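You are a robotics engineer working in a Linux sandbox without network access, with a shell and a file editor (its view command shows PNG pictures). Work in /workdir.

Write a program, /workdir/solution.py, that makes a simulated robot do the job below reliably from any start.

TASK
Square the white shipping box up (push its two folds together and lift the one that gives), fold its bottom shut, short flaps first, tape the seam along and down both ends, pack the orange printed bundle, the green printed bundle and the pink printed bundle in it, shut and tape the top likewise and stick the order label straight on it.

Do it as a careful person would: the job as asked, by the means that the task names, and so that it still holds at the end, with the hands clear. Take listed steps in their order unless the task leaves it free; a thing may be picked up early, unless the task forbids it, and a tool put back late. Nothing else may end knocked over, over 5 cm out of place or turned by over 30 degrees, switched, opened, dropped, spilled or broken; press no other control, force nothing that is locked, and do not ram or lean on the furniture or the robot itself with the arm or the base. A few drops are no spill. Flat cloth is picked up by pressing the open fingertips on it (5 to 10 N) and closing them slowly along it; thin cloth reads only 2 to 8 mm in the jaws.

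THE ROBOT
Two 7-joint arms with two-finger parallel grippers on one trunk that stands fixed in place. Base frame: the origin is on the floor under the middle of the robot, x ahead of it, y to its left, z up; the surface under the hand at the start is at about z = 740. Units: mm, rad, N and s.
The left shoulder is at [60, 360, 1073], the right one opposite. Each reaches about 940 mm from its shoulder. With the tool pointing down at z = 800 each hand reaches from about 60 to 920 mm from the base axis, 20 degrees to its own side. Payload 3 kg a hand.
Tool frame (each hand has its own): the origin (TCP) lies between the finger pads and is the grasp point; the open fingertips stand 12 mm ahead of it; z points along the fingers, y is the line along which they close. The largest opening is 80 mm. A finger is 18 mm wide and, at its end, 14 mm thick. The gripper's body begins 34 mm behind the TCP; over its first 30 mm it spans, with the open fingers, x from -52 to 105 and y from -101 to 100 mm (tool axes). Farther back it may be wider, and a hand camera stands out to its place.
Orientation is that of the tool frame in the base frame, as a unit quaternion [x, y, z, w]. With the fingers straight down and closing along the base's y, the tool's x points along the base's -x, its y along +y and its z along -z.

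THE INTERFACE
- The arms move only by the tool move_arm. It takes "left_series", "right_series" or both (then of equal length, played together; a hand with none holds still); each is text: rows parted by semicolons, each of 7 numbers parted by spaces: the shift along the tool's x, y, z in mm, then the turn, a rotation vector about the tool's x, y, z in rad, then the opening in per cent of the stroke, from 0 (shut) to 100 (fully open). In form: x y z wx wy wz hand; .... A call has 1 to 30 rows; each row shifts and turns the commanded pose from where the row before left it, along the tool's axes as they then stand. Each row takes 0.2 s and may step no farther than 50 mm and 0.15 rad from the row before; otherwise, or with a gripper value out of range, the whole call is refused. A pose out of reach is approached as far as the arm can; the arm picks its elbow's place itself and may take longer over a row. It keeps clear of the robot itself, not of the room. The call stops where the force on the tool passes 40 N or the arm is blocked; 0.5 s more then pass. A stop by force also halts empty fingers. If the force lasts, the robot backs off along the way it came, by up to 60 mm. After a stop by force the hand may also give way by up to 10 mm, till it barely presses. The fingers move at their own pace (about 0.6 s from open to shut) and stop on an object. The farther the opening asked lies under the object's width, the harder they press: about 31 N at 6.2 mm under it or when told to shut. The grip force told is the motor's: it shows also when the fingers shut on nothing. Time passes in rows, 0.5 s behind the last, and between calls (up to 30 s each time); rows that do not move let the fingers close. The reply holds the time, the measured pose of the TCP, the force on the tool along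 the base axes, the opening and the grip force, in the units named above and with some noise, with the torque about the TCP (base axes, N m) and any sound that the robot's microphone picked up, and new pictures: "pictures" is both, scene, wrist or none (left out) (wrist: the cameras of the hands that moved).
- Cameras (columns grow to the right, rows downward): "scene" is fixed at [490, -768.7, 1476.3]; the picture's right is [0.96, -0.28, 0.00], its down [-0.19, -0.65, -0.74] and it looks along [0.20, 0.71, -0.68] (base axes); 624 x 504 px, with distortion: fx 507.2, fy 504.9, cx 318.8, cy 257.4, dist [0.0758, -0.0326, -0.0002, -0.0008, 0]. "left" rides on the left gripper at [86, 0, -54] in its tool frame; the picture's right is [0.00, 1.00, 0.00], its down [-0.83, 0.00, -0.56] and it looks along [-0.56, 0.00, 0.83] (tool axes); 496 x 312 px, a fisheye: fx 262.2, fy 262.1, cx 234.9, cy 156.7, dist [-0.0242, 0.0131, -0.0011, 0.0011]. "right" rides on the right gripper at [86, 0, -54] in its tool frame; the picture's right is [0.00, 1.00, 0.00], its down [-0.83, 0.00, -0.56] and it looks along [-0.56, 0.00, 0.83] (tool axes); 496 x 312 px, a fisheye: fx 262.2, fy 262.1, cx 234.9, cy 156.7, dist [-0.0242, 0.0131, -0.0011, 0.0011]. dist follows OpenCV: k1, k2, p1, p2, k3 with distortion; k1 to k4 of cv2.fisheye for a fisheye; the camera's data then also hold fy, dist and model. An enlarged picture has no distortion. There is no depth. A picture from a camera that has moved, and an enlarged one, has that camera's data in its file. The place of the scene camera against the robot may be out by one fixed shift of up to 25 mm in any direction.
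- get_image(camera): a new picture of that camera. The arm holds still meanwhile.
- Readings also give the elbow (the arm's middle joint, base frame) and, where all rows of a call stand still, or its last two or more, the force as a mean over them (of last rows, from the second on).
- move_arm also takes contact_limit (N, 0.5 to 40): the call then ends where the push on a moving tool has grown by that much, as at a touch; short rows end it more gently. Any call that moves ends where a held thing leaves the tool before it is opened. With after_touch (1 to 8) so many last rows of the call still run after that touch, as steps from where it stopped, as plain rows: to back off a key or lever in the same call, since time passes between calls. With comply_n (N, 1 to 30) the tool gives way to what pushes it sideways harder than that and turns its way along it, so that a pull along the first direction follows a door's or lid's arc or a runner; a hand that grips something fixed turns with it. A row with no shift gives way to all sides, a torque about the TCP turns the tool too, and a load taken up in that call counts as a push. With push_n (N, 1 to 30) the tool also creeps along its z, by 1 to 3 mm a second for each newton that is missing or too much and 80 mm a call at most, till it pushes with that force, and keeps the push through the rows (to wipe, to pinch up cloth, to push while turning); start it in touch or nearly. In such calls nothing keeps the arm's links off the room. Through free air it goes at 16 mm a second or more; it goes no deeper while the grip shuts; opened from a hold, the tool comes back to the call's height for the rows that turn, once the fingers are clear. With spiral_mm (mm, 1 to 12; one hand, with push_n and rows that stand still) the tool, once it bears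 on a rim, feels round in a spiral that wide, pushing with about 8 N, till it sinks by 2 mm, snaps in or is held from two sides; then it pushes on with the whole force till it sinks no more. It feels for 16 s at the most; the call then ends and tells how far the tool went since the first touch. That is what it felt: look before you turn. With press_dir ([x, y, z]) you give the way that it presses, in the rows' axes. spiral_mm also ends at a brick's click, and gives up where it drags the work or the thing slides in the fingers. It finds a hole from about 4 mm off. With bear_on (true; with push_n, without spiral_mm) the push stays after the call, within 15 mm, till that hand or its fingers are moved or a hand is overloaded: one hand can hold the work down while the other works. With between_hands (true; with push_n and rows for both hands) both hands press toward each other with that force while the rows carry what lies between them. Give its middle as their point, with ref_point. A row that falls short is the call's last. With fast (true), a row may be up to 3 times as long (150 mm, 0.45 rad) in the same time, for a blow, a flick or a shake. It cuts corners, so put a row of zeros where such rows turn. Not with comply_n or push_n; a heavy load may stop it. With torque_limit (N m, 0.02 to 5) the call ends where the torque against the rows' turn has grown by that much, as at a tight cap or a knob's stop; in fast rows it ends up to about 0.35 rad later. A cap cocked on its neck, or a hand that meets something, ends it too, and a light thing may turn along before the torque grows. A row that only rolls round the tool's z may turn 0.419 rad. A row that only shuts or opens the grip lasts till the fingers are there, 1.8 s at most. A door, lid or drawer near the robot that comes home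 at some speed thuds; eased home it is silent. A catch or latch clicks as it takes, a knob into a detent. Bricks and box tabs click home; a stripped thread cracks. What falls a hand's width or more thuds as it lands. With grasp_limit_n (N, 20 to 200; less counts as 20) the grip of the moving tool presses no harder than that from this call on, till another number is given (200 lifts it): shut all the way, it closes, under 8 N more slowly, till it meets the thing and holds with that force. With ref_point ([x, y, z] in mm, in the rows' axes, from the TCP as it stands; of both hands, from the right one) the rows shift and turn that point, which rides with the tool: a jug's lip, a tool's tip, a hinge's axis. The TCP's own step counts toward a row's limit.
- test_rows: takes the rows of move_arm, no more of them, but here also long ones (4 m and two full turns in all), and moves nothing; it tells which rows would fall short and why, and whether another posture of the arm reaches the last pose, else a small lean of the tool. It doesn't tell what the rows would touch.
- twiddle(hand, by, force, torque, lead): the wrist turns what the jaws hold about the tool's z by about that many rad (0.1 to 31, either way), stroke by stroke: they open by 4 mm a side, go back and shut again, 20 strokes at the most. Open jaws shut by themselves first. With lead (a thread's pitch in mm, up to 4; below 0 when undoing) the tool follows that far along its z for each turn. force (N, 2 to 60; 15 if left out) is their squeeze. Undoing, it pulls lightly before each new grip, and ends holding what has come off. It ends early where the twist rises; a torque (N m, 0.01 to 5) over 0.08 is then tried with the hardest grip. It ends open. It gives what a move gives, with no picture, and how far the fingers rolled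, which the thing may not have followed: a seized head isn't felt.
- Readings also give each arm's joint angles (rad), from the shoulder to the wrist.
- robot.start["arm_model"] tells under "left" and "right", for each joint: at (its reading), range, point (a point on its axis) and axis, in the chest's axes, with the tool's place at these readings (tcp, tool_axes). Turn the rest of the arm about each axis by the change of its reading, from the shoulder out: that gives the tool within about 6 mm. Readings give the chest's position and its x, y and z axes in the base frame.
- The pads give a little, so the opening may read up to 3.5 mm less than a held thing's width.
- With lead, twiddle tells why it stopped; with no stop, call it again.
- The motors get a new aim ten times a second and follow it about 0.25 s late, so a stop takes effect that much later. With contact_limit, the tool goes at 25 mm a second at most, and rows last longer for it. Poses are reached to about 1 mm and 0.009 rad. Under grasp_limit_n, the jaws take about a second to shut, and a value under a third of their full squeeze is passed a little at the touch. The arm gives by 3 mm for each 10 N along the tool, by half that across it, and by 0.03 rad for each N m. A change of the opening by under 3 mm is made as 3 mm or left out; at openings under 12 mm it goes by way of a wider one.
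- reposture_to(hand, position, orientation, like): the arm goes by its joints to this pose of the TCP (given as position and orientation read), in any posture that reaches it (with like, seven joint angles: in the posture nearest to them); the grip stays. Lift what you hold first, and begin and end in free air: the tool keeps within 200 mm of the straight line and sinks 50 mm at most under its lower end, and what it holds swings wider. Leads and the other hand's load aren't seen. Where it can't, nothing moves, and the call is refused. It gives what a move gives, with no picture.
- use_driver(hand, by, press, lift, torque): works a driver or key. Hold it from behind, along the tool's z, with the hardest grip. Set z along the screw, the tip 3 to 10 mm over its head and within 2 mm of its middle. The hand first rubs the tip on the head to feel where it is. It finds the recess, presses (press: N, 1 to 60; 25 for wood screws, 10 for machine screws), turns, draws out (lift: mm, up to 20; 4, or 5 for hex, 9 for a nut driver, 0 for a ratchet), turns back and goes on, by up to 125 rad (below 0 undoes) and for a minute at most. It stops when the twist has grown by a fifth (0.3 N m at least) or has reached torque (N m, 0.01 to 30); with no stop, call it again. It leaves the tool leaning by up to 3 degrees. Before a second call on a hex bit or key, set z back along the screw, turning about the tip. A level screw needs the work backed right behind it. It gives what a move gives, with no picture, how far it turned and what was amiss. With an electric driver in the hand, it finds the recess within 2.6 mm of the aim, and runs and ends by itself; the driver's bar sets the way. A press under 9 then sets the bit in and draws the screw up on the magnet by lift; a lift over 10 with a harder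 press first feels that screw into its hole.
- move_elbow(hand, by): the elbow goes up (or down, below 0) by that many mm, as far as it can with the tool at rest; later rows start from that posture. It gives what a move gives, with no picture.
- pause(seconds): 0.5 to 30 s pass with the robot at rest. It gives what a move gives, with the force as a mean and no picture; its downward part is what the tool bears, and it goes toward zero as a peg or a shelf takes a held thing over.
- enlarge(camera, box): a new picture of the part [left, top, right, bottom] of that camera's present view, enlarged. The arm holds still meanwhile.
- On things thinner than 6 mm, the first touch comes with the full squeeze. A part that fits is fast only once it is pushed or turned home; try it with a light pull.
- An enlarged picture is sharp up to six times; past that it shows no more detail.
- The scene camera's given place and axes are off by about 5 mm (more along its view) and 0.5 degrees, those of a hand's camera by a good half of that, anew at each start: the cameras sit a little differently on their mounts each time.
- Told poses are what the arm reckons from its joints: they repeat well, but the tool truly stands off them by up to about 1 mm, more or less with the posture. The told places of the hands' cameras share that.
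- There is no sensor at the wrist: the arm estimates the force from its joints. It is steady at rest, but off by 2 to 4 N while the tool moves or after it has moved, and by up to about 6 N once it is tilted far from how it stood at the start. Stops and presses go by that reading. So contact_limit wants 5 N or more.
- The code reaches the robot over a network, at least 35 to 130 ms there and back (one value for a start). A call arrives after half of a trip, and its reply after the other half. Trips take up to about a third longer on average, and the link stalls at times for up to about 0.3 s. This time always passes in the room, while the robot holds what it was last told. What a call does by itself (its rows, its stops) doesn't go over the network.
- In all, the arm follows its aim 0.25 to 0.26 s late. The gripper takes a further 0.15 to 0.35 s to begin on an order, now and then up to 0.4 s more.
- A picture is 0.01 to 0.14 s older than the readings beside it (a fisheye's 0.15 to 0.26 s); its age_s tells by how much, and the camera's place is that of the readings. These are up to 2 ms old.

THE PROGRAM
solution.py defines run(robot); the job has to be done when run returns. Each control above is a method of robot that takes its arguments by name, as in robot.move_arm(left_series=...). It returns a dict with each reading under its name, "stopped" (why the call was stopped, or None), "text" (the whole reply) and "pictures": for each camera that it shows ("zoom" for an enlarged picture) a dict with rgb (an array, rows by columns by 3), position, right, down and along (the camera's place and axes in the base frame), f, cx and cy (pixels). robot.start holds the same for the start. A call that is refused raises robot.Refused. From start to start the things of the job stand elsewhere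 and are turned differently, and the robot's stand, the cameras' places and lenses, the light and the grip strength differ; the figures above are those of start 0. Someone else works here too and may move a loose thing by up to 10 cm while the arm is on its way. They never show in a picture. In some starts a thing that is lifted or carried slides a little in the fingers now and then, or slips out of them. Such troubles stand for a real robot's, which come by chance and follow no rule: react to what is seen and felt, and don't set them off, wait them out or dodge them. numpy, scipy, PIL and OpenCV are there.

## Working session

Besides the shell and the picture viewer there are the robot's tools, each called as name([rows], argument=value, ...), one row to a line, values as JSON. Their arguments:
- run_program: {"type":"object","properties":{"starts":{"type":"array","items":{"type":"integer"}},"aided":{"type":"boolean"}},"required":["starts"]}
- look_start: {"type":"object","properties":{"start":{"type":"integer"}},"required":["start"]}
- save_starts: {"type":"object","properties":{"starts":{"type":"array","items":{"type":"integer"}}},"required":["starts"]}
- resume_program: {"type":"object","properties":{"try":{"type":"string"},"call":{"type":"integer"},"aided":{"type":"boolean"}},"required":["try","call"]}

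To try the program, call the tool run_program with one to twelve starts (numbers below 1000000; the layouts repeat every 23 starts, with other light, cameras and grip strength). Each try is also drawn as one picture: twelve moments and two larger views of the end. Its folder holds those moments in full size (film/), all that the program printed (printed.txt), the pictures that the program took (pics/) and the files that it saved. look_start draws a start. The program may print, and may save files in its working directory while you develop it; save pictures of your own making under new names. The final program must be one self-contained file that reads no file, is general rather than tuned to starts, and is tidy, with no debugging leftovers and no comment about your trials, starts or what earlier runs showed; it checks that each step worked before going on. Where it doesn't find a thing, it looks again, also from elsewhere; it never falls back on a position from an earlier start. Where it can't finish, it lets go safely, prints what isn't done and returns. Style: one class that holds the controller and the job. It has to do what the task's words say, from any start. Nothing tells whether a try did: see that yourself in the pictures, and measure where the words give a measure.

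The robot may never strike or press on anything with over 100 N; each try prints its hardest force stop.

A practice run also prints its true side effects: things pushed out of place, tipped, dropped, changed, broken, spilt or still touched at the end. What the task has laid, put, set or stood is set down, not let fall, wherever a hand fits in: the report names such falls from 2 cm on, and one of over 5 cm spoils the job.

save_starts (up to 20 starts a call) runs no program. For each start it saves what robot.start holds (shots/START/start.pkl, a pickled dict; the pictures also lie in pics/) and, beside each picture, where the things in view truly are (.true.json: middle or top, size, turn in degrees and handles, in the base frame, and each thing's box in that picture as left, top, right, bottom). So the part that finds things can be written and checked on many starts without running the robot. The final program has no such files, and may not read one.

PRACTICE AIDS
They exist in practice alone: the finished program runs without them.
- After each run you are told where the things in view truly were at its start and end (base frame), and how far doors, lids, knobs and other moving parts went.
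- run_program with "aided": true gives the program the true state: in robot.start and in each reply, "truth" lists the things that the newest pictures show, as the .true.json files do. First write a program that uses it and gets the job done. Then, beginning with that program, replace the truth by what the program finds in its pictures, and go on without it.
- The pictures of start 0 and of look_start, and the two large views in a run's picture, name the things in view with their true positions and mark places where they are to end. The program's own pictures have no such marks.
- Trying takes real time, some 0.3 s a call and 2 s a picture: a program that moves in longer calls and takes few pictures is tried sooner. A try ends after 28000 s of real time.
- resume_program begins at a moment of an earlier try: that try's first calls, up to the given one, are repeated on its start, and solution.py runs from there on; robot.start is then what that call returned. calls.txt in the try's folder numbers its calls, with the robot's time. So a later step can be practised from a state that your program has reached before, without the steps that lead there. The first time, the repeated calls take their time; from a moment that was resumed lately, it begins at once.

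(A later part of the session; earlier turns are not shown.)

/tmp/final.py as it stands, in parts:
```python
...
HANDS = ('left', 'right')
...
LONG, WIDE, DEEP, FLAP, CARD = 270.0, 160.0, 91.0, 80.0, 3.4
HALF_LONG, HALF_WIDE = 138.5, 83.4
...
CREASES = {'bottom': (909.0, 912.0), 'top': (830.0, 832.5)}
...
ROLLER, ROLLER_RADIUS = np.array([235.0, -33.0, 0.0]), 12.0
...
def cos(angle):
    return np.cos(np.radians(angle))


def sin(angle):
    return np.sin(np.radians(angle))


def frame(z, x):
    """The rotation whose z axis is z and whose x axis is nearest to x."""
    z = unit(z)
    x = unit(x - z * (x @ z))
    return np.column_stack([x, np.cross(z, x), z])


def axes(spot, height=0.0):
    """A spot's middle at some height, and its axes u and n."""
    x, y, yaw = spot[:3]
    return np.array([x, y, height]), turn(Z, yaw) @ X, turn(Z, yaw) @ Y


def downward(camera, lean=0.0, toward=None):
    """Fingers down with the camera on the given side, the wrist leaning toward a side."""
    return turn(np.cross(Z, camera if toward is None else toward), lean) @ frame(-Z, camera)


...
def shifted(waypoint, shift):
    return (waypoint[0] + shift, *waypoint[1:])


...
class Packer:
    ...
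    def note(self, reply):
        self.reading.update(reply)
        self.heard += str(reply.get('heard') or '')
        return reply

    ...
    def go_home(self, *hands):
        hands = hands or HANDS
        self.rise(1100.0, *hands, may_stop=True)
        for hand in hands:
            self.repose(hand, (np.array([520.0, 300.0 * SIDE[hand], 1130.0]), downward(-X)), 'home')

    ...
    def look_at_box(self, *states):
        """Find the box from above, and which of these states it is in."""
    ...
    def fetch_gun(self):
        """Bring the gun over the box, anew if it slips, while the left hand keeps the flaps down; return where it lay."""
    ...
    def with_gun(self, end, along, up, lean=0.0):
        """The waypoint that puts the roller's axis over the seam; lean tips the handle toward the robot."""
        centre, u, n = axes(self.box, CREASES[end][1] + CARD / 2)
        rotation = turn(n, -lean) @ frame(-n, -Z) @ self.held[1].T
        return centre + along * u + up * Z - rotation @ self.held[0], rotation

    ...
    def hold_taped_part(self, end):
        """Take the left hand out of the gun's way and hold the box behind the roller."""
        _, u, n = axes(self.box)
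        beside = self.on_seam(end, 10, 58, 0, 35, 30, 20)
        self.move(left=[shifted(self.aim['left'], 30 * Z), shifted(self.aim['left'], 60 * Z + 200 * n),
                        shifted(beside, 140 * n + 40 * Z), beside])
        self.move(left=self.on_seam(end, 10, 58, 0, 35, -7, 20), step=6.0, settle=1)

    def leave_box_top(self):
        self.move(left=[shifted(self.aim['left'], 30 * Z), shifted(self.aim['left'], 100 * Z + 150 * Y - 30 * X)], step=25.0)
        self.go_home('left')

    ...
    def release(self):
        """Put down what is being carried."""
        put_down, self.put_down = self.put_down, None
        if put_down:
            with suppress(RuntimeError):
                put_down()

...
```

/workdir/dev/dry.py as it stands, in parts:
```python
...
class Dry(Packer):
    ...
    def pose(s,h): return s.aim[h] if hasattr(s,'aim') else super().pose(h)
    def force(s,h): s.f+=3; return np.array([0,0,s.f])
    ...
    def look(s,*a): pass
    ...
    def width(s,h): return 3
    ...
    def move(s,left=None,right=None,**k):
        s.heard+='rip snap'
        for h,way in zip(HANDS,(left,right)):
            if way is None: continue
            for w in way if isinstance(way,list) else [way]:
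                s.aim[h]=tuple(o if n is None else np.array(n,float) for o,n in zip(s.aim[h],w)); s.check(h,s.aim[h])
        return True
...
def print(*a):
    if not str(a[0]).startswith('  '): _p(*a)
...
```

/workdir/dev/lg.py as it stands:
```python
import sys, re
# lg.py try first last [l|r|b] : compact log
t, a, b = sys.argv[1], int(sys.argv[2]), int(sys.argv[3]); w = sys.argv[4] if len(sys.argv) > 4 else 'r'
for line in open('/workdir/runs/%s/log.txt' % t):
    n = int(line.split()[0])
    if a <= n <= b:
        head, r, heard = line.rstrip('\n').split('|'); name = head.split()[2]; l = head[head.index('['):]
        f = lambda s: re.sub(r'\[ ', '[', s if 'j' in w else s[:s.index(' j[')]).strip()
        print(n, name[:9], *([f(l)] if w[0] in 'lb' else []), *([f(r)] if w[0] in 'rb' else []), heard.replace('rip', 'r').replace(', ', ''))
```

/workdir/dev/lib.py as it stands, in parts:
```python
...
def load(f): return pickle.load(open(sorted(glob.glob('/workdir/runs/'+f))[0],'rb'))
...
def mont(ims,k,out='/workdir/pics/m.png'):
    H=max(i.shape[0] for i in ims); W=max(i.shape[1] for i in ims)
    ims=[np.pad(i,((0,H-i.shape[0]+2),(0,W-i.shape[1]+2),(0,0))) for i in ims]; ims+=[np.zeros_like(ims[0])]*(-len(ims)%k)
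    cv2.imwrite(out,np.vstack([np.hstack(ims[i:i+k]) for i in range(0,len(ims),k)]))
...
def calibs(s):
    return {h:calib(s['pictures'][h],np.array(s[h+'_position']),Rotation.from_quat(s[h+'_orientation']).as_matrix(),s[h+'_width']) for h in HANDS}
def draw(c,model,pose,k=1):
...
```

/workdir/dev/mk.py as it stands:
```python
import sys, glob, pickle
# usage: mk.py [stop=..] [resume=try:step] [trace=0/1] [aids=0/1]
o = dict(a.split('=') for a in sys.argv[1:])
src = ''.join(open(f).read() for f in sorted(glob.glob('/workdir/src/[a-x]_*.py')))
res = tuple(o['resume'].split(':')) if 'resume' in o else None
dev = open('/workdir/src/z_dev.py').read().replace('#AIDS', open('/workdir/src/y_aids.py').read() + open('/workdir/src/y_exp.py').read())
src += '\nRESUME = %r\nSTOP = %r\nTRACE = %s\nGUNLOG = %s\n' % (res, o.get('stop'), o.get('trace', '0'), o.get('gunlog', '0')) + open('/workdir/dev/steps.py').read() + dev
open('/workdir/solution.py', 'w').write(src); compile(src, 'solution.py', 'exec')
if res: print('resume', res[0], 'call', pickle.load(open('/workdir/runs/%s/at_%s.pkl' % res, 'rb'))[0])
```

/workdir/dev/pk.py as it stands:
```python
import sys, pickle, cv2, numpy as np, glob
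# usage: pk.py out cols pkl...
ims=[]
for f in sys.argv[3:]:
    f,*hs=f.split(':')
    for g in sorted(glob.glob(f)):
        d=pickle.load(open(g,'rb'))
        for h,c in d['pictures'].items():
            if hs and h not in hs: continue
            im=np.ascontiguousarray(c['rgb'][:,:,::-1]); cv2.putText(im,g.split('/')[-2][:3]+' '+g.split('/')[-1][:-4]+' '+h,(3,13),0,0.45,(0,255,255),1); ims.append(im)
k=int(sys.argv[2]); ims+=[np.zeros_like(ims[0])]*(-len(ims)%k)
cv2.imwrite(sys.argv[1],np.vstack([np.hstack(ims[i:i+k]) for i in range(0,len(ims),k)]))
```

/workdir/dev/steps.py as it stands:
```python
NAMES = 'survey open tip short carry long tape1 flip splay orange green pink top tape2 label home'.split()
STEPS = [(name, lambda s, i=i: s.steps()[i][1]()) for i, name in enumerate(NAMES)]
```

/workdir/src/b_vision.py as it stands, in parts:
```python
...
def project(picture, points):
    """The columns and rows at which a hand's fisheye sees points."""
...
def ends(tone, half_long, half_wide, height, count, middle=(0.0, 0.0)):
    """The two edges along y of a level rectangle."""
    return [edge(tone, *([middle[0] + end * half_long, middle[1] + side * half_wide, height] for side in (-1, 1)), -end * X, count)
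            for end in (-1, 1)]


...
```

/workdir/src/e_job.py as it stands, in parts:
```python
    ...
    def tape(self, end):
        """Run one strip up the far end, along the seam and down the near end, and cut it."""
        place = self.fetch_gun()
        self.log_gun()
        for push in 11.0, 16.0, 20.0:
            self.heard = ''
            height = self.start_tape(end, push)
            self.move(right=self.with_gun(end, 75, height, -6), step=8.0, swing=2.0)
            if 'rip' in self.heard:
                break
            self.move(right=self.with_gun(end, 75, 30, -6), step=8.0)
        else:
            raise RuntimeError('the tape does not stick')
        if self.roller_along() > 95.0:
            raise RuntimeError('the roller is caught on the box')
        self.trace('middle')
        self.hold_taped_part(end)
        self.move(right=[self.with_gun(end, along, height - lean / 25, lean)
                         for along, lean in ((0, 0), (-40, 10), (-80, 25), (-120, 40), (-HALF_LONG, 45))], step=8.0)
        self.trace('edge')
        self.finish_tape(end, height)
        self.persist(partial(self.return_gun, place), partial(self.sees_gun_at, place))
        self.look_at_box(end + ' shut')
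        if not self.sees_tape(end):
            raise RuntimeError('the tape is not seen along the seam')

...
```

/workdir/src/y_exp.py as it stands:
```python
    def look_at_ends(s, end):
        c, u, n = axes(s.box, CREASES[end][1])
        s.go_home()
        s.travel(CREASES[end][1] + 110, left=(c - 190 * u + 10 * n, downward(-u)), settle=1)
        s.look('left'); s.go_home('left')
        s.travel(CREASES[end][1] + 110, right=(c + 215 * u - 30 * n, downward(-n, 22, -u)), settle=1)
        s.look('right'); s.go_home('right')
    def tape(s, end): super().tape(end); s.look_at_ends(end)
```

View /tmp/a.png

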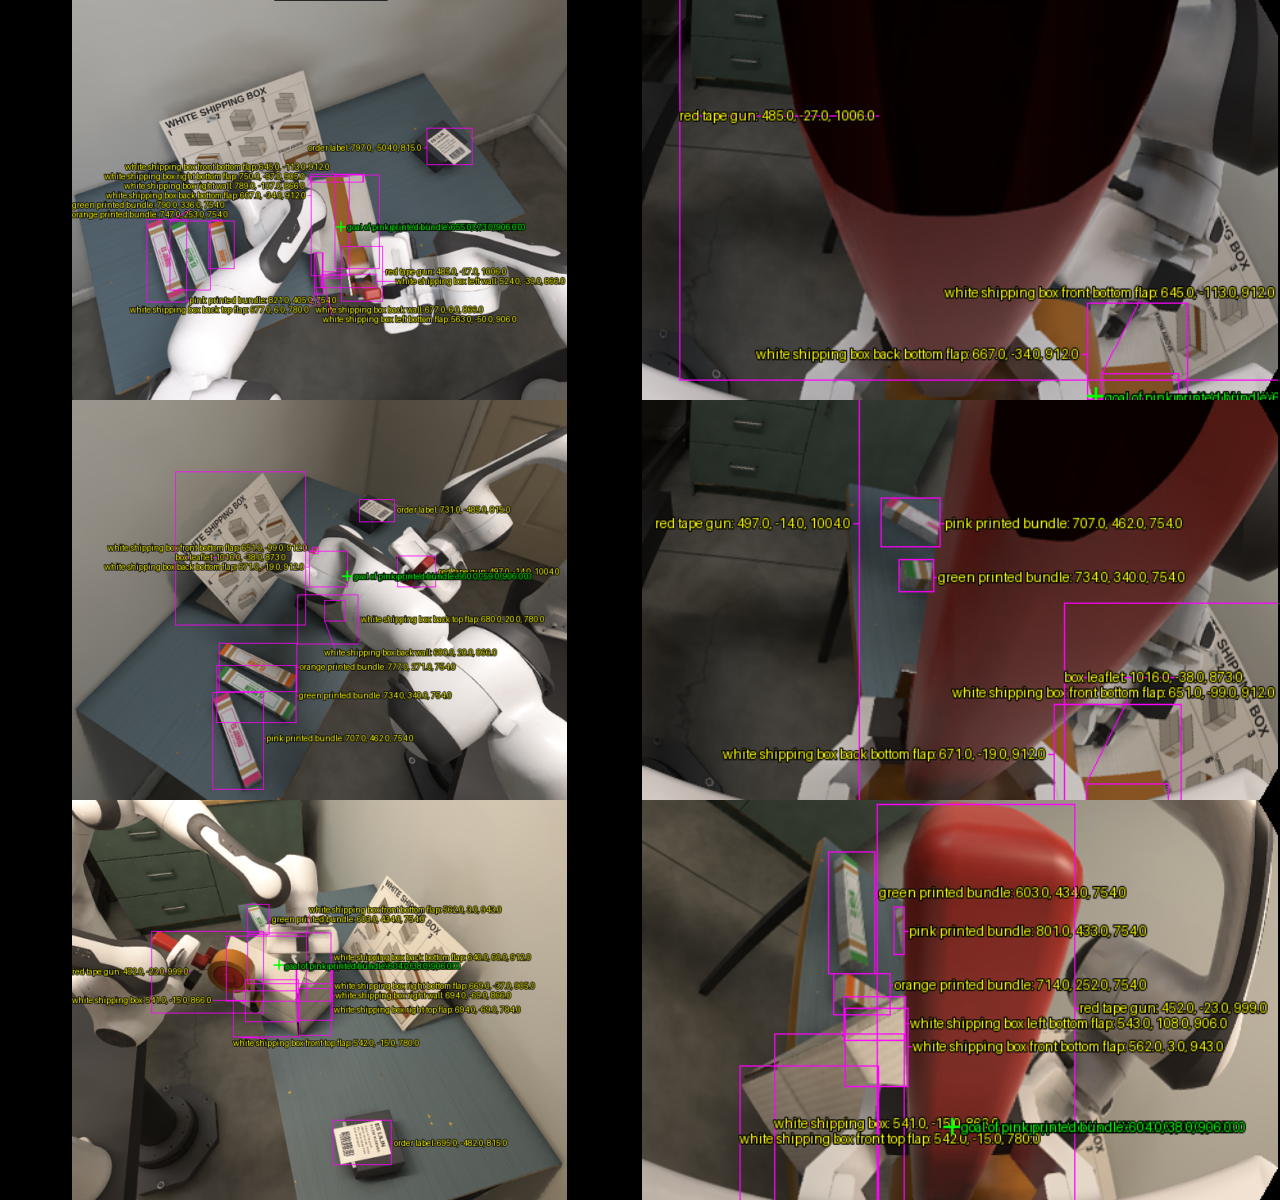

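```bash
cd /workdir; cp src/y_exp.py dev/y_exp_ends.py; cat >> src/y_exp.py <<'EOF'
    def tape(s, end):
        s.aim = {h: s.pose(h) for h in HANDS}; s.opening = {'left': 20., 'right': 0.}
        c, u, n = axes(s.box, CREASES[end][1])
        s.move(right=shifted(s.aim['right'], -25 * u), step=3., settle=2); print(s.heard[-40:]); s.heard = ''
        s.move(left=[shifted(s.aim['left'], 30 * Z), shifted(s.aim['left'], 100 * Z + 150 * Y - 30 * X)], step=25.0)
        s.go_home('left')
        R = frame(-n * cos(25) - Z * sin(25), -u)
        s.move(left=[(c - 170 * u + 260 * n + 150 * Z, downward(-u)), (c - 150 * u + 190 * n + 30 * Z, R)], settle=2); s.look('left')
        s.move(right=shifted(s.aim['right'], -35 * u), step=3., settle=2); print(s.heard); s.look('left')
        raise RuntimeError('x')
EOF
python3 dev/mk.py resume=072_start11:tape1; wc -l runs/072_start11/calls.txt runs/072_start2/calls.txt
```

```text
resume 072_start11 call 84
 131 runs/072_start11/calls.txt
 121 runs/072_start2/calls.txt
 252 total
```

resume_program(try="072_start11", call=126)

```text
start 11: the program ran to its end; ended at 380 s after 9 calls; force stops 0; side effects: tape gun is still touched; picture: runs/073_start11/film.png
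truly, at the start (base frame, mm): white shipping box middle [736.0, 90.0, 742.0], turned -87.0 degrees; orange printed bundle middle [777.0, 271.0, 754.0], turned 3.0 degrees; white shipping box inside top [696.0, 88.0, 823.0], turned -87.0 degrees; green printed bundle middle [734.0, 340.0, 754.0], turned -1.0 degrees; pink printed bundle middle [707.0, 462.0, 754.0], turned 148.0 degrees; order label middle [731.0, -485.0, 815.0], turned -102.0 degrees; white shipping box back bottom flap middle [657.0, -73.0, 751.0], turned to 0.0 degrees (shut 90.0, open 0.0); white shipping box back wall middle [743.0, -69.0, 751.0], turned to 178.0 degrees (shut 90.0, open 0.0); red tape gun middle [741.0, -297.0, 769.0], turned -6.0 degrees; white shipping box left bottom flap middle [651.0, 142.0, 748.0], turned to 0.0 degrees (shut 90.0, open 0.0); white shipping box back top flap middle [829.0, -66.0, 751.0], turned to 0.0 degrees (shut 90.0, open 0.0); white shipping box front bottom flap middle [649.0, 86.0, 742.0], turned to 0.0 degrees (shut 90.0, open 0.0); white shipping box left wall middle [733.0, 145.0, 748.0], turned to 2.0 degrees (shut 90.0, open 0.0); label feeder middle [756.0, -491.0, 777.0], turned -102.0 degrees; white shipping box front top flap middle [822.0, 94.0, 742.0], turned to 0.0 degrees (shut 90.0, open 0.0); white shipping box left top flap middle [816.0, 149.0, 748.0], turned to 0.0 degrees (shut 90.0, open 0.0)
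truly, at the end (base frame, mm): orange printed bundle middle [777.0, 271.0, 754.0], turned 3.0 degrees; white shipping box inside top [659.0, -59.0, 906.0], turned -14.0 degrees; green printed bundle middle [734.0, 340.0, 754.0], turned -1.0 degrees; pink printed bundle middle [707.0, 462.0, 754.0], turned 148.0 degrees; order label middle [731.0, -485.0, 815.0], turned -102.0 degrees; red tape gun middle [405.0, 7.0, 987.0], turned -15.0 degrees; white shipping box back wall middle [679.0, 20.0, 866.0], turned to 90.3 degrees (shut 90.0, open 0.0); white shipping box left bottom flap middle [566.0, -36.0, 906.0], turned to 93.3 degrees (shut 90.0, open 0.0); white shipping box left wall middle [526.0, -26.0, 866.0], turned to 89.7 degrees (shut 90.0, open 0.0); white shipping box back bottom flap middle [669.0, -19.0, 912.0], turned to 90.4 degrees (shut 90.0, open 0.0); white shipping box back top flap middle [679.0, 20.0, 780.0], turned to -0.1 degrees (shut 90.0, open 0.0); white shipping box left top flap middle [526.0, -27.0, 784.0], turned to 0.0 degrees (shut 90.0, open 0.0); white shipping box front bottom flap middle [649.0, -99.0, 912.0], turned to 90.4 degrees (shut 90.0, open 0.0); white shipping box right bottom flap middle [752.0, -82.0, 906.0], turned to 92.6 degrees (shut 90.0, open 0.0)
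truly, parts that move: white shipping box back bottom flap turns from 90 (shut) to 0 (open) degrees: 0 at the start, -0.1 to 90.5 on the way, 90.4 at the end; white shipping box back wall turns from 90 (shut) to 0 (open) degrees: 178 at the start, 45 to 178 on the way, 90.3 at the end; white shipping box left bottom flap turns from 90 (shut) to 0 (open) degrees: 0 at the start, 0 to 153.5 on the way, 93.3 at the end; white shipping box back top flap turns from 90 (shut) to 0 (open) degrees: 0 at the start, -0.4 to 0.4 on the way, -0.1 at the end; white shipping box front bottom flap turns from 90 (shut) to 0 (open) degrees: 0 at the start, 0 to 90.5 on the way, 90.4 at the end; white shipping box left wall turns from 90 (shut) to 0 (open) degrees: 2 at the start, 2 to 135 on the way, 89.7 at the end; white shipping box front top flap turns from 90 (shut) to 0 (open) degrees: 0 at the start, 0 to 2 on the way, 1.3 at the end; white shipping box left top flap turns from 90 (shut) to 0 (open) degrees: 0 at the start, 0 to 0 on the way, 0 at the end
resync left
resync right
== tape1 84


FAILED x [('<lambda>', 1425), ('tape', 1542)]
failed #92 t=380 L[559 162 941] f[ 3.3 -0.9 -0.1] w16 j1.1,1.3,-0.9 R[ 370 18 1005] f[ 1.7 0.5 -0.6] w23 j2.7,0.9,-0.4 
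[[-0.044, 0.347, 0.115, 2.133, 1.126, 1.309, -0.887], [0.127, -0.257, 0.7, 2.763, 2.7, 0.909, -0.41]]
```

```bash
cd /workdir; python3 dev/pk.py /tmp/a.png 2 'runs/073_start11/v*tape*'; python3 -c "
import cv2; im=cv2.imread('/tmp/a.png'); cv2.imwrite('/tmp/a.png',cv2.resize(im,None,fx=1.5,fy=1.5,interpolation=cv2.INTER_CUBIC))"; python3 dev/lg.py 072_start11 97 116
```

```text
97 log_gun [778 -190 1149] f[1.1 0. 0.7] w22  
98 start_tap [882 -113 1033] f[0.5 0.5 0.1] w22  
99 start_tap [873 -111 1034] f[0.5 0.8 -0.4] w22  
100 feel_wall [869 -109 1033] f[0.8 0.9 -1.4] w22  
101 feel_wall [868 -109 1033] f[0.1 1.2 -0.9] w22  
102 feel_wall [866 -109 1033] f[3.8 -0.2 -0.4] w22  
103 feel_wall [865 -108 1034] f[4.4 0.2 -0.2] w22  
104 start_tap [858 -107 1034] f[6.3 -0.9 1. ] w22  
105 start_tap [861 -107 1077] f[1.9 0.3 -1.7] w22  r
106 start_tap [800 -92 1106] f[0.4 0.5 0.2] w22  rr
107 start_tap [800 -92 1106] f[0.5 0.5 0.2] w22  
108 start_tap [800 -92 1106] f[-0.2 1.1 0.6] w22  
109 start_tap [801 -92 1104] f[0.8 1.1 2.5] w22  
110 start_tap [800 -92 1104] f[1.6 1.2 6. ] w22  
111 start_tap [800 -92 1104] f[1.8 1.2 8.5] w22  
112 tape [781 -88 1099] f[3.4 0.1 9.8] w22  r
113 hold_tape [782 -88 1099] f[0.6 1. 10.1] w22  
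114 hold_tape [781 -88 1099] f[0.9 0.1 10.1] w22  
115 tape [554 -30 1102] f[3.6 -0.1 11.2] w22  rrrrr
116 tape [425 3 1072] f[1.9 0.5 6.3] w22  rr
```

View /tmp/a.png

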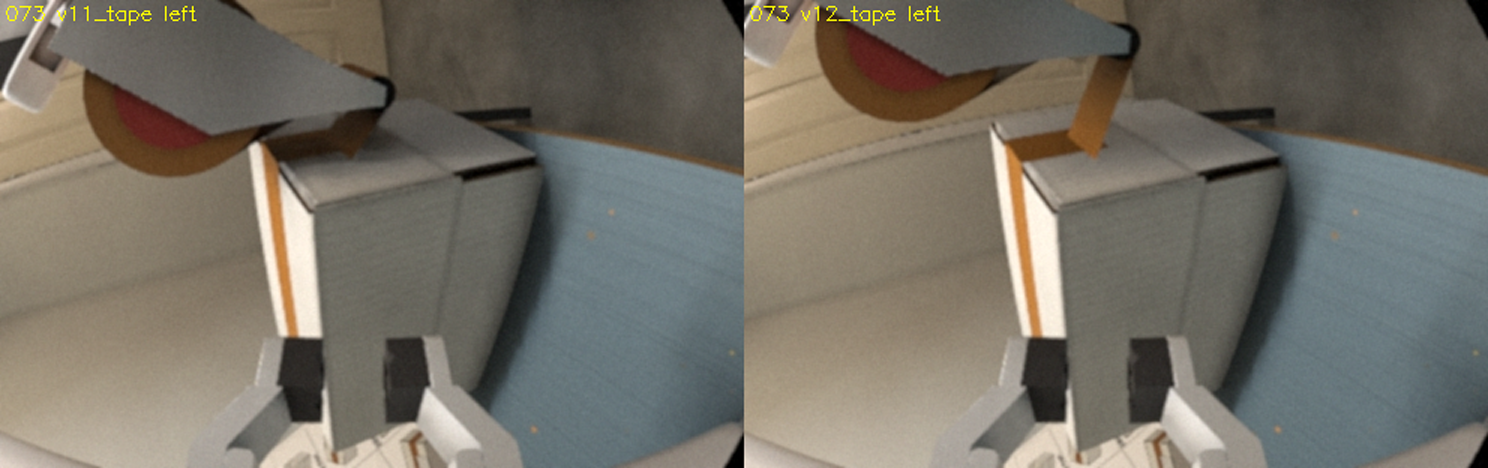

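```bash
cd /workdir; grep -l snap runs/0[2-5]*/printed.txt; for r in 034 035 036; do echo "-- $r"; grep -h -i "snap\|cut\|tilt\|lean" runs/${r}_start0/printed.txt | cut -c1-170 | tail -12; done; for s in 1 7 10 3 4; do echo "== $s"; grep -n "finish_tape" runs/072_start$s/log.txt | cut -d: -f2 | awk '{print $1}' | while read n; do python3 dev/lg.py 072_start$s $n $n; done | awk '{printf "%s;", $0} END {print ""}' | sed -e 's/finish_ta//g; s/w22//g; s/  */ /g; s/\[[0-9]* -*[0-9]* [0-9]*\] f//g'; done
```

```text
runs/034_start0/printed.txt
-- 034
lean45 roller u-149.1 n1.6 w-61.0 F u-3.6 n-1.2 z-9.2 L [-6.3  2.1 23.7]  
   sound: heard snap
lean40 roller u-150.7 n1.2 w-60.7 F u-5.3 n-1.9 z-8.2 L [-4.8  1.  23.5]  
lean35 roller u-154.8 n2.3 w-59.6 F u-10.0 n-1.6 z-4.2 L [-4.2  0.8 23.3]  
lean30 roller u-157.7 n3.3 w-57.9 F u-10.7 n-1.1 z-1.6 L [-3.9  0.8 23.4]  
lean25 roller u-159.6 n3.7 w-56.8 F u-12.6 n-1.5 z1.6 L [-3.4  0.5 23.2]  
lean20 roller u-161.6 n4.7 w-54.3 F u-13.2 n-1.2 z3.8 L [-3.2  0.5 23.1]  
-- 035
-- 036
== 1
122 [1.4 -0.7 0.3] ;126 [-4.3 1.7 -1.6] w23 r;127 [-1.6 -0.5 -3.3] w23 ;128 [-2.5 0.4 -3.1] w23 snap;129 [1.9 -1.8 -2.8] w23 ;133 [0.9 0.5 -3.3] ;309 [0. 0.1 -2.1] ;318 [-4.3 0.5 -2. ] w24 snapr;319 [-5.6 1.4 -1.4] w24 ;320 [-11.1 2. 1.3] w24 ;321 [-9.4 3.6 5.5] w24 ;322 [-10.9 3.5 9.9] w25 ;323 [-11.2 3.5 12.5] w25 ;324 [0.7 -0.2 -3. ] ;328 [1.1 0.6 -3.1] snap;
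== 7
114 [1. 0.4 -3.4] ;117 [-2.5 0.6 -1.2] rr;118 [-1.2 1. -5.9] ;119 [0.4 0.4 -5.5] snap;120 [4.2 1.1 -4.3] ;124 [-0.1 0.2 -2.6] ;326 [0. 2. -3.1] ;330 [-3.2 2.2 -2.3] w23 rrsnapr;331 [-0.9 1.6 -5.5] w23 ;332 [-6.2 -0.3 -2.6] w23 ;333 [-8.9 2.5 -1.7] w23 ;334 [-13.1 1.4 5.5] w23 ;335 [-12.5 3.5 8.6] w24 ;336 [1.7 -0.3 -5. ] w23 ;340 [0.4 0.8 -5.4] snap;
== 10
129 [3.3 -0.2 -2.7] ;132 [-3.9 0.6 -3.6] rr;133 [-0.6 -1.1 -3.2] ;134 [-1.4 0.2 -7.2] snap;135 [3.4 0.4 -3. ] ;139 [1.8 1.1 -3.1] ;315 [1.6 -0.4 -3.8] ;317 [-0.9 0.9 -3.5] rrsnapr;318 [-1.1 1.7 -5. ] ;319 [-0.4 1. -4.7] snap;320 [3.3 1.3 -4.1] ;324 [3.9 -0.1 -3.6] ;
== 3
121 [2.7 -1.7 -8.7] ;124 [-3.5 -0.6 -6.2] rr;125 [0.3 0.4 -9.1] ;126 [1.3 0.1 -7.3] snap;127 [3.1 -0.5 -6.3] ;131 [2.6 -0.4 -8.5] ;
== 4
122 [0.2 -2.7 -2.4] ;125 [-3.5 -1.2 -3. ] ;126 [-0.3 -2.7 -5.5] ;127 [-1.6 -2.6 -4.3] snap;128 [0.9 -2.5 -3.9] ;132 [-1. -3.4 -3.7] ;
```

```bash
cd /workdir/dev; cat > ends.py <<'EOF'
from lib import *
ims=[]
for run in sys.argv[1:]:
    for f in sorted(glob.glob('/workdir/runs/%s/v*ends.pkl'%run)):
        d=pickle.load(open(f,'rb')); (h,c),=d['pictures'].items(); top=913.7 if int(f.split('/v')[-1][:2])<27 else 834.5
        o,u,n=axes(d['box'],top); s=-1 if h=='left' else 1; k=1.3
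        a=np.arange(-50,50,1/k); b=np.arange(15,-100,-1/k)
        x,y=project(c,o+s*137.5*u+a[None,:,None]*n+b[:,None,None]*Z)
        im=np.ascontiguousarray(cv2.remap(c['rgb'],x.astype(np.float32),y.astype(np.float32),cv2.INTER_CUBIC)[:,:,::-1])
        for z in range(0,100,10): cv2.line(im,(0,int((15+z)*k)),(12 if z%50==0 else 5,int((15+z)*k)),(0,255,255),1)
        cv2.putText(im,'%s %s %s'%(run.split('start')[1],'bot' if top>900 else 'top','near' if s<0 else 'far'),(14,10),0,0.4,(255,0,0),1); ims.append(im)
mont(ims,8)
EOF
python3 ends.py 072_start1 072_start7 072_start10 072_start3 072_start4
```

```text
(no output)
```

View /workdir/pics/m.png

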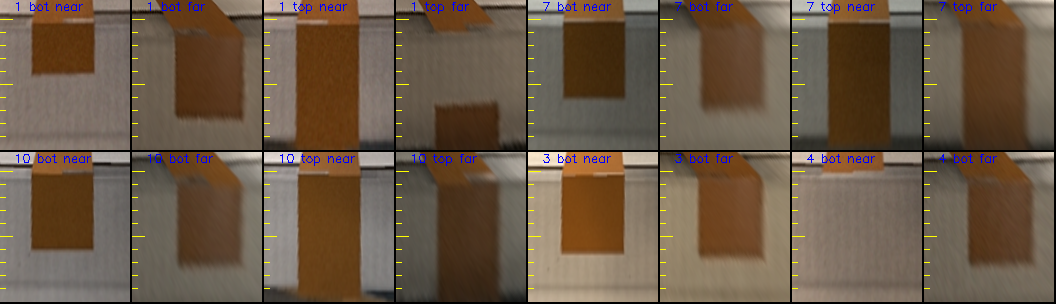

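```bash
cd /workdir; python3 dev/lg.py 072_start1 292 300; cp dev/y_exp_ends.py src/y_exp.py; cat >> src/y_exp.py <<'EOF'
    def zoom(s, tag):
        c = s.reading['pictures'].get('scene') or s.sc; s.sc = c
        p, R = s.pose('right'); d = p + R @ s.held[0] + 40 * Z - c['position']
        x, y = c['cx'] + c['f'] * (d @ c['right']) / (d @ c['along']), c['cy'] + c['f'] * (d @ c['down']) / (d @ c['along'])
        z = s.robot.enlarge(camera='scene', box=[int(x - 60), int(y - 48), int(x + 60), int(y + 48)])['pictures']['zoom']; s.k += 1
        cv2.imwrite('z%02d_%s.png' % (s.k, tag), z['rgb'][:, :, ::-1])
    def rep(s, tag, end):
        c, u, n = axes(s.box, CREASES[end][1] + CARD / 2); p, R = s.pose('right'); d = p + R @ s.held[0] - c; f = s.force('right') - s.f0
        print(tag, 'u%.1f z%.1f F%.1f,%.1f w%.1f' % (d @ u, d[2], f @ u, f[2], s.width('right')), s.heard.replace('rip', 'r').replace(', ', '')); s.heard = ''
    def tape(s, end):
        s.fetch_gun(); s.note(s.robot.get_image(camera='scene')); s.sc = s.reading['pictures']['scene']
        G = lambda *a: s.with_gun(end, *a); face = HALF_LONG + ROLLER_RADIUS; lean = -14
        s.move(right=[G(face + 15, 30), G(face + 15, -62, lean)], step=15.0, swing=5.0)
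        s.move(right=G(face + 6, -62, lean), step=3., settle=2); s.f0 = s.force('right'); s.rep('free', end); s.look('right')
        for k, push in enumerate((1, 3, 5, 7, 9, 11)):
            s.move(right=[G(face - push, -62 + 8 * k, lean), G(face - push, -54 + 8 * k, lean)], step=2., settle=2); s.rep('far%d' % push, end)
        s.look('right'); s.zoom('far')
        s.move(right=[G(face - 9, -4, lean), G(face - 6, 8, lean), G(face - 6, 19, lean / 2), G(HALF_LONG - 14, 19)], step=3., swing=3., settle=2); s.rep('over', end); s.zoom('over')
        s.f0 = s.force('right')
        for k, h in enumerate((17, 16, 15, 14, 13, 12, 11)):
            s.move(right=[G(HALF_LONG - 14 - 8 * k, h), G(HALF_LONG - 22 - 8 * k, h)], step=2., settle=2); s.rep('top%d' % h, end)
        s.look('right')
        s.hold_taped_part(end); height = 12
        s.move(right=[G(along, height - lean / 25, lean) for along, lean in ((0, 0), (-40, 10), (-80, 25), (-120, 40), (-HALF_LONG, 45))], step=8.0, settle=2); s.rep('edge', end)
        s.move(right=[G(-HALF_LONG - 14 * sin(o), height - 13.5 + 14 * cos(o), 55) for o in range(15, 91, 15)] + [G(-face - 6, -8, 55)], step=3.0, settle=2); s.rep('round', end); s.zoom('round')
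        s.f0 = s.force('right'); print('CALL', s.robot.n)
        for k, push in enumerate((0, 2, 4, 6, 8)):
            s.move(right=[G(-face + push, -8 - 8 * k, 55), G(-face + push, -16 - 8 * k, 55)], step=2., settle=2); s.rep('near%d' % push, end)
        s.look('right'); s.zoom('near'); print('CALL', s.robot.n)
        for lean in range(50, 30, -3):
            s.move(right=G(-face + 4, -48, lean), step=3., swing=2., settle=2); cut = 'snap' in s.heard; s.rep('lean%d' % lean, end); s.zoom('lean%d' % lean)
            if cut: break
        raise RuntimeError('x')
EOF
python3 dev/mk.py resume=072_start8:tape1
```

```text
292 log_gun [766 -242 1150] f[0.1 1.7 -2.6] w22  
293 start_tap [890 -181 940] f[-0.7 -1.1 -3.9] w22  
294 start_tap [881 -178 940] f[0.2 1.1 -4.1] w22  
295 feel_wall [876 -176 940] f[-0.6 1. -3.6] w22  
296 feel_wall [874 -176 940] f[2.1 0.7 -3.8] w22  
297 start_tap [867 -174 941] f[5.3 -1.4 -2.3] w22  r
298 start_tap [872 -174 990] f[1.1 0.7 -3.1] w22  
299 start_tap [804 -152 1026] f[2.3 -1.1 4.2] w22  snapr
300 start_tap [796 -149 1027] f[1.1 -0.3 -3.7] w22  r
resume 072_start8 call 84
```

resume_program(try="072_start8", call=84)

```text
start 8: the program ran to its end; ended at 394 s after 63 calls; force stops 0; side effects: order box back bottom is still touched; tape gun is still touched; picture: runs/074_start8/film.png
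truly, at the start (base frame, mm): white shipping box middle [703.0, 70.0, 742.0], turned -90.0 degrees; orange printed bundle middle [714.0, 252.0, 754.0], turned -3.0 degrees; white shipping box inside top [663.0, 70.0, 823.0], turned -90.0 degrees; green printed bundle middle [603.0, 434.0, 754.0], turned 99.0 degrees; pink printed bundle middle [801.0, 433.0, 754.0], turned -82.0 degrees; order label middle [695.0, -482.0, 815.0], turned -95.0 degrees; white shipping box back bottom flap middle [617.0, -90.0, 751.0], turned to 0.0 degrees (shut 90.0, open 0.0); white shipping box right bottom flap middle [621.0, -145.0, 745.0], turned to -0.0 degrees (shut 90.0, open 0.0); white shipping box front bottom flap middle [617.0, 70.0, 742.0], turned to 0.0 degrees (shut 90.0, open 0.0); white shipping box back wall middle [703.0, -90.0, 751.0], turned to 178.0 degrees (shut 90.0, open 0.0); white shipping box left bottom flap middle [621.0, 125.0, 748.0], turned to 0.0 degrees (shut 90.0, open 0.0); white shipping box right wall middle [703.0, -145.0, 745.0], turned to 2.0 degrees (shut 90.0, open 0.0); white shipping box left wall middle [703.0, 125.0, 748.0], turned to 2.0 degrees (shut 90.0, open 0.0); white shipping box back top flap middle [789.0, -90.0, 751.0], turned to 0.0 degrees (shut 90.0, open 0.0); red tape gun middle [732.0, -285.0, 769.0], turned 0.0 degrees; white shipping box front top flap middle [789.0, 70.0, 742.0], turned to 0.0 degrees (shut 90.0, open 0.0)
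truly, at the end (base frame, mm): white shipping box middle [631.0, -142.0, 866.0], turned -14.0 degrees; orange printed bundle middle [714.0, 252.0, 754.0], turned -3.0 degrees; white shipping box inside top [651.0, -63.0, 906.0], turned -14.0 degrees; green printed bundle middle [603.0, 434.0, 754.0], turned 99.0 degrees; pink printed bundle middle [801.0, 433.0, 754.0], turned -82.0 degrees; order label middle [695.0, -482.0, 815.0], turned -95.0 degrees; white shipping box back bottom flap middle [665.0, -24.0, 912.0], turned to 90.3 degrees (shut 90.0, open 0.0); white shipping box back wall middle [675.0, 16.0, 866.0], turned to 91.7 degrees (shut 90.0, open 0.0); red tape gun middle [476.0, -22.0, 1008.0], turned -15.0 degrees; white shipping box front bottom flap middle [641.0, -102.0, 912.0], turned to 90.1 degrees (shut 90.0, open 0.0); white shipping box right bottom flap middle [747.0, -85.0, 905.0], turned to 94.5 degrees (shut 90.0, open 0.0); white shipping box left bottom flap middle [560.0, -41.0, 906.0], turned to 92.8 degrees (shut 90.0, open 0.0); white shipping box back top flap middle [675.0, 16.0, 780.0], turned to 0.1 degrees (shut 90.0, open 0.0); white shipping box right wall middle [786.0, -96.0, 866.0], turned to 88.3 degrees (shut 90.0, open 0.0); white shipping box left wall middle [521.0, -30.0, 866.0], turned to 88.3 degrees (shut 90.0, open 0.0); white shipping box right top flap middle [786.0, -96.0, 784.0], turned to -0.0 degrees (shut 90.0, open 0.0)
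truly, parts that move: white shipping box back bottom flap turns from 90 (shut) to 0 (open) degrees: 0 at the start, -0.5 to 90.4 on the way, 90.3 at the end; white shipping box right bottom flap turns from 90 (shut) to 0 (open) degrees: -0 at the start, -0 to 155.3 on the way, 94.5 at the end; white shipping box front bottom flap turns from 90 (shut) to 0 (open) degrees: 0 at the start, 0 to 90.4 on the way, 90.1 at the end; white shipping box back wall turns from 90 (shut) to 0 (open) degrees: 178 at the start, 45 to 178 on the way, 91.7 at the end; white shipping box left bottom flap turns from 90 (shut) to 0 (open) degrees: 0 at the start, 0 to 152.7 on the way, 92.8 at the end; white shipping box right wall turns from 90 (shut) to 0 (open) degrees: 2 at the start, 2 to 135 on the way, 88.3 at the end; white shipping box left wall turns from 90 (shut) to 0 (open) degrees: 2 at the start, 2 to 135 on the way, 88.3 at the end; white shipping box back top flap turns from 90 (shut) to 0 (open) degrees: 0 at the start, -0.4 to 0.4 on the way, 0.1 at the end
== tape1 84
   gun v11 1.00 [ 636. -303.    0.] 
 below 0.73 [ 2.   1.  -0.6];free u157.8 z-62.8 F0.0,0.0 w22.0 
far1 u151.5 z-55.5 F1.7,-1.3 w22.0 
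far3 u151.0 z-47.4 F2.8,-1.7 w22.0 
far5 u148.9 z-39.6 F2.5,-2.1 w22.0 
far7 u147.6 z-32.1 F2.3,-2.1 w22.4 
far9 u145.3 z-23.5 F3.2,-1.9 w22.4 r
far11 u143.6 z-15.3 F2.3,-0.7 w22.8 
over u124.2 z18.9 F-0.2,-0.6 w22.0 
top17 u116.8 z16.9 F0.3,-0.5 w22.0 
top16 u109.4 z16.2 F1.2,-0.4 w22.0 
top15 u100.9 z15.3 F1.6,2.8 w22.0 
top14 u91.8 z15.4 F2.1,6.9 w22.0 snapr
top13 u84.4 z15.4 F1.9,9.4 w22.0 r
top12 u76.5 z15.3 F1.7,11.7 w22.0 
top11 u69.0 z15.0 F1.7,13.2 w22.0 
edge u-136.6 z12.0 F0.0,5.2 w22.0 rrrrrrr
round u-157.2 z-8.6 F-0.9,1.4 w22.0 
CALL 125
near0 u-151.2 z-15.7 F-2.0,-0.3 w22.0 
near2 u-149.4 z-24.0 F-3.7,0.1 w22.0 
near4 u-147.1 z-32.2 F-4.2,0.9 w22.4 
near6 u-145.0 z-40.0 F-3.3,0.3 w22.8 
near8 u-143.6 z-48.4 F-4.1,0.7 w23.2 
CALL 132
lean50 u-145.4 z-46.7 F-2.4,-1.3 w23.2 
lean47 u-145.4 z-47.1 F-1.9,-1.5 w23.2 
lean44 u-146.3 z-46.9 F-1.3,-1.7 w23.2 
lean41 u-146.5 z-47.4 F-1.6,-2.4 w23.2 
lean38 u-145.5 z-47.0 F-2.4,-2.1 w23.2 
lean35 u-146.5 z-47.2 F-2.1,-2.1 w23.2 
lean32 u-148.2 z-47.1 F-5.2,1.4 w23.2 
FAILED x [('<lambda>', 1425), ('tape', 1565)]
failed #146 t=393 L[677 -7 929] f[-1.2 0.6 13.3] w16 j0.5,0.9,-1.7 R[ 444 -11 1035] f[-6.9 0.9 -3.3] w23 j2.3,0.9,0.0 
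[[0.117, 0.675, 0.38, 1.592, 0.492, 0.864, -1.723], [0.028, -0.209, 0.583, 2.632, 2.328, 0.88, 0.01]]
```

```bash
cd /workdir; python3 - <<'EOF'
s=open('src/y_exp.py').read(); i=s.index("    def tape(s, end):\n        s.fetch_gun()")
s=s[:i]+'''    def tape(s, end):
        place = s.fetch_gun(); n = axes(s.box)[2]
        G = lambda lane, *a: shifted(s.with_gun(end, *a), lane * n); face = HALF_LONG + ROLLER_RADIUS; lean = -14
        def roll(lane, sign, p0, p1, z0, z1, rows, lean):
            s.move(right=G(lane, sign * (face + 5), z0, lean), step=8., settle=2); s.f0 = s.force('right'); s.heard = ''
            s.move(right=[G(lane, sign * (face - p), z0, lean) for p in ((p0 - 5) / 2, p0)] + [G(lane, sign * (face - p), z, lean) for p, z in np.linspace((p0, z0), (p1, z1), rows + 1)[1:]]); s.rep('lane %d p%d-%d r%d' % (lane, p0, p1, rows), end)
        s.move(right=[G(0, face + 15, 30), G(-52, face + 15, -58, lean)], step=15.0, swing=5.0)
        for lane, p0, p1, rows in (-52, 10, 10, 6), (52, 8, 24, 12), (0, 10, 18, 6):
            roll(lane, 1, p0, p1, -58, -10, rows, lean)
            if lane: s.move(right=G(lane, face + 10, -10, lean), step=5., settle=2); s.rep('   off', end)
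        s.move(right=[G(0, face - 8, 2, lean), G(0, face - 6, 19, lean / 2), G(0, HALF_LONG - 8, 19), G(0, HALF_LONG - 8, 13)], step=3., swing=3., settle=2); s.rep('over', end)
        s.move(right=G(0, 75, 13, -6), step=8.0, swing=2.0); s.rep('top', end)
        s.hold_taped_part(end); height = 12
        s.move(right=[G(0, along, height - lean / 25, lean) for along, lean in ((0, 0), (-40, 10), (-80, 25), (-120, 40), (-HALF_LONG, 45))], step=8.0, settle=2); s.rep('edge', end)
        s.move(right=[G(0, -HALF_LONG - 14 * sin(o), height - 13.5 + 14 * cos(o), 55) for o in range(15, 91, 15)] + [G(0, -face - 5, -8, 55)], step=3.0, settle=2); s.rep('round', end)
        for lane, p0, p1, rows in (0, 8, 14, 6), (52, 6, 18, 12), (-52, 8, 8, 6):
            roll(lane, -1, p0, p1, -8, -52, rows, 55)
            s.move(right=G(lane, -face - 12, -52, 55), step=5., settle=2); s.rep('   off', end)
        s.leave_box_top()
        s.move(right=[G(0, -face - 50, -52, 40), G(0, -face - 50, 60, 40), G(0, -100, 70, 15)], step=15.0, swing=5.0); s.rep('away', end)
        s.release(); s.look_at_box('bottom shut'); s.look_at_ends(end)
        raise RuntimeError('x')
'''
open('src/y_exp.py','w').write(s)
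EOF
sed -i 's/a=np.arange(-50,50,1\/k)/a=np.arange(-85,85,1\/k)/' dev/ends.py; python3 dev/mk.py resume=072_start8:tape1
```

```text
resume 072_start8 call 84
```

resume_program(try="072_start8", call=84)

```text
start 8: the program ran to its end; ended at 443 s after 64 calls; force stops 0; side effects: none; picture: runs/075_start8/film.png
truly, at the start (base frame, mm): white shipping box middle [703.0, 70.0, 742.0], turned -90.0 degrees; orange printed bundle middle [714.0, 252.0, 754.0], turned -3.0 degrees; white shipping box inside top [663.0, 70.0, 823.0], turned -90.0 degrees; green printed bundle middle [603.0, 434.0, 754.0], turned 99.0 degrees; pink printed bundle middle [801.0, 433.0, 754.0], turned -82.0 degrees; order label middle [695.0, -482.0, 815.0], turned -95.0 degrees; white shipping box back bottom flap middle [617.0, -90.0, 751.0], turned to 0.0 degrees (shut 90.0, open 0.0); white shipping box right bottom flap middle [621.0, -145.0, 745.0], turned to -0.0 degrees (shut 90.0, open 0.0); white shipping box front bottom flap middle [617.0, 70.0, 742.0], turned to 0.0 degrees (shut 90.0, open 0.0); white shipping box back wall middle [703.0, -90.0, 751.0], turned to 178.0 degrees (shut 90.0, open 0.0); white shipping box left bottom flap middle [621.0, 125.0, 748.0], turned to 0.0 degrees (shut 90.0, open 0.0); white shipping box right wall middle [703.0, -145.0, 745.0], turned to 2.0 degrees (shut 90.0, open 0.0); white shipping box left wall middle [703.0, 125.0, 748.0], turned to 2.0 degrees (shut 90.0, open 0.0); white shipping box back top flap middle [789.0, -90.0, 751.0], turned to 0.0 degrees (shut 90.0, open 0.0); red tape gun middle [732.0, -285.0, 769.0], turned 0.0 degrees; white shipping box front top flap middle [789.0,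 70.0, 742.0], turned to 0.0 degrees (shut 90.0, open 0.0)
truly, at the end (base frame, mm): white shipping box middle [631.0, -142.0, 866.0], turned -14.0 degrees; orange printed bundle middle [714.0, 252.0, 754.0], turned -3.0 degrees; white shipping box inside top [651.0, -62.0, 906.0], turned -14.0 degrees; green printed bundle middle [603.0, 434.0, 754.0], turned 99.0 degrees; pink printed bundle middle [801.0, 433.0, 754.0], turned -82.0 degrees; order label middle [695.0, -482.0, 815.0], turned -95.0 degrees; white shipping box front bottom flap middle [641.0, -102.0, 912.0], turned to 90.2 degrees (shut 90.0, open 0.0); white shipping box left bottom flap middle [559.0, -40.0, 906.0], turned to 93.0 degrees (shut 90.0, open 0.0); white shipping box left wall middle [520.0, -30.0, 866.0], turned to 88.3 degrees (shut 90.0, open 0.0); white shipping box back bottom flap middle [665.0, -23.0, 912.0], turned to 90.4 degrees (shut 90.0, open 0.0); white shipping box right bottom flap middle [747.0, -85.0, 905.0], turned to 94.5 degrees (shut 90.0, open 0.0); white shipping box front top flap middle [631.0, -141.0, 780.0], turned to 1.5 degrees (shut 90.0, open 0.0); white shipping box back wall middle [675.0, 16.0, 866.0], turned to 91.7 degrees (shut 90.0, open 0.0); white shipping box right wall middle [786.0, -96.0, 866.0], turned to 88.3 degrees (shut 90.0, open 0.0); red tape gun middle [738.0, -285.0, 769.0], turned -1.0 degrees; white shipping box left top flap middle [520.0, -30.0, 784.0], turned to 0.0 degrees (shut 90.0, open 0.0)
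truly, parts that move: white shipping box back bottom flap turns from 90 (shut) to 0 (open) degrees: 0 at the start, 0 to 90.5 on the way, 90.4 at the end; white shipping box right bottom flap turns from 90 (shut) to 0 (open) degrees: -0 at the start, -0 to 94.6 on the way, 94.5 at the end; white shipping box front bottom flap turns from 90 (shut) to 0 (open) degrees: 0 at the start, 0 to 90.5 on the way, 90.2 at the end; white shipping box back wall turns from 90 (shut) to 0 (open) degrees: 178 at the start, 91.6 to 178 on the way, 91.7 at the end; white shipping box left bottom flap turns from 90 (shut) to 0 (open) degrees: 0 at the start, 0 to 95 on the way, 93 at the end; white shipping box right wall turns from 90 (shut) to 0 (open) degrees: 2 at the start, 2 to 88.4 on the way, 88.3 at the end; white shipping box left wall turns from 90 (shut) to 0 (open) degrees: 2 at the start, 2 to 88.4 on the way, 88.3 at the end; white shipping box back top flap turns from 90 (shut) to 0 (open) degrees: 0 at the start, 0 to 0.3 on the way, 0.3 at the end
== tape1 84
   gun v11 1.00 [ 637. -303.    0.] 
 below 0.73 [ 1.3  1.3 -1. ];lane -52 p10-10 r6 u142.0 z-10.6 F1.2,-2.3 w22.8 
   off u157.9 z-9.9 F-2.4,0.2 w22.0 
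lane 52 p8-24 r12 u130.3 z-12.0 F4.9,-1.4 w24.4 
   off u177.0 z-18.5 F-0.3,0.8 w22.0 
lane 0 p10-18 r6 u135.9 z-12.0 F2.4,-1.0 w23.6 
over u127.1 z21.0 F1.7,16.7 w22.0 r
top u70.8 z18.4 F1.1,12.4 w22.4 r
edge u-140.7 z11.9 F-1.1,3.3 w22.8 rrrrrr
round u-158.2 z-6.8 F-1.9,0.7 w22.0 
lane 0 p8-14 r6 u-141.0 z-52.9 F-3.7,0.6 w24.0 
   off u-164.9 z-50.7 F0.3,0.0 w24.0 
lane 52 p6-18 r12 u-137.3 z-52.5 F-4.4,1.8 w24.0 
   off u-164.4 z-50.4 F1.4,0.5 w24.0 
lane -52 p8-8 r6 u-144.1 z-49.1 F0.0,1.8 w24.0 
   off u-165.1 z-49.1 F1.6,0.5 w24.0 
away u-99.4 z72.4 F0.5,1.1 w22.0 
   bottom shut v13 0.82 [653.2 -64.  -14.4] d[2 2 0] c914  
FAILED x [('<lambda>', 1425), ('tape', 1563)]
failed #147 t=443 L[ 520 300 1130] f[-0.3 1.2 0.3] w16 j0.0,1.2,0.1 R[ 520 -300 1130] f[ 1.2 1.4 -2.4] w56 j0.0,1.2,0.1 snap
[[0.023, -0.291, 0.098, 2.232, 0.03, 1.201, 0.103], [0.126, -0.295, 0.003, 2.238, 0.002, 1.192, 0.126]]
```

```bash
cd /workdir/dev; python3 ends.py 075_start8; python3 pk.py /tmp/b.png 2 '../runs/075_start8/v*box*:left' '../runs/075_start8/v*ends*:left'; python3 -c "
import cv2,numpy as np
a=cv2.imread('/workdir/pics/m.png')[:,:450]; b=cv2.imread('/tmp/b.png'); a=cv2.resize(a,None,fx=2,fy=2); cv2.imwrite('/tmp/a.png',np.vstack([np.pad(a,((0,0),(0,b.shape[1]-a.shape[1]),(0,0))),b]))"
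```

```text
(no output)
```

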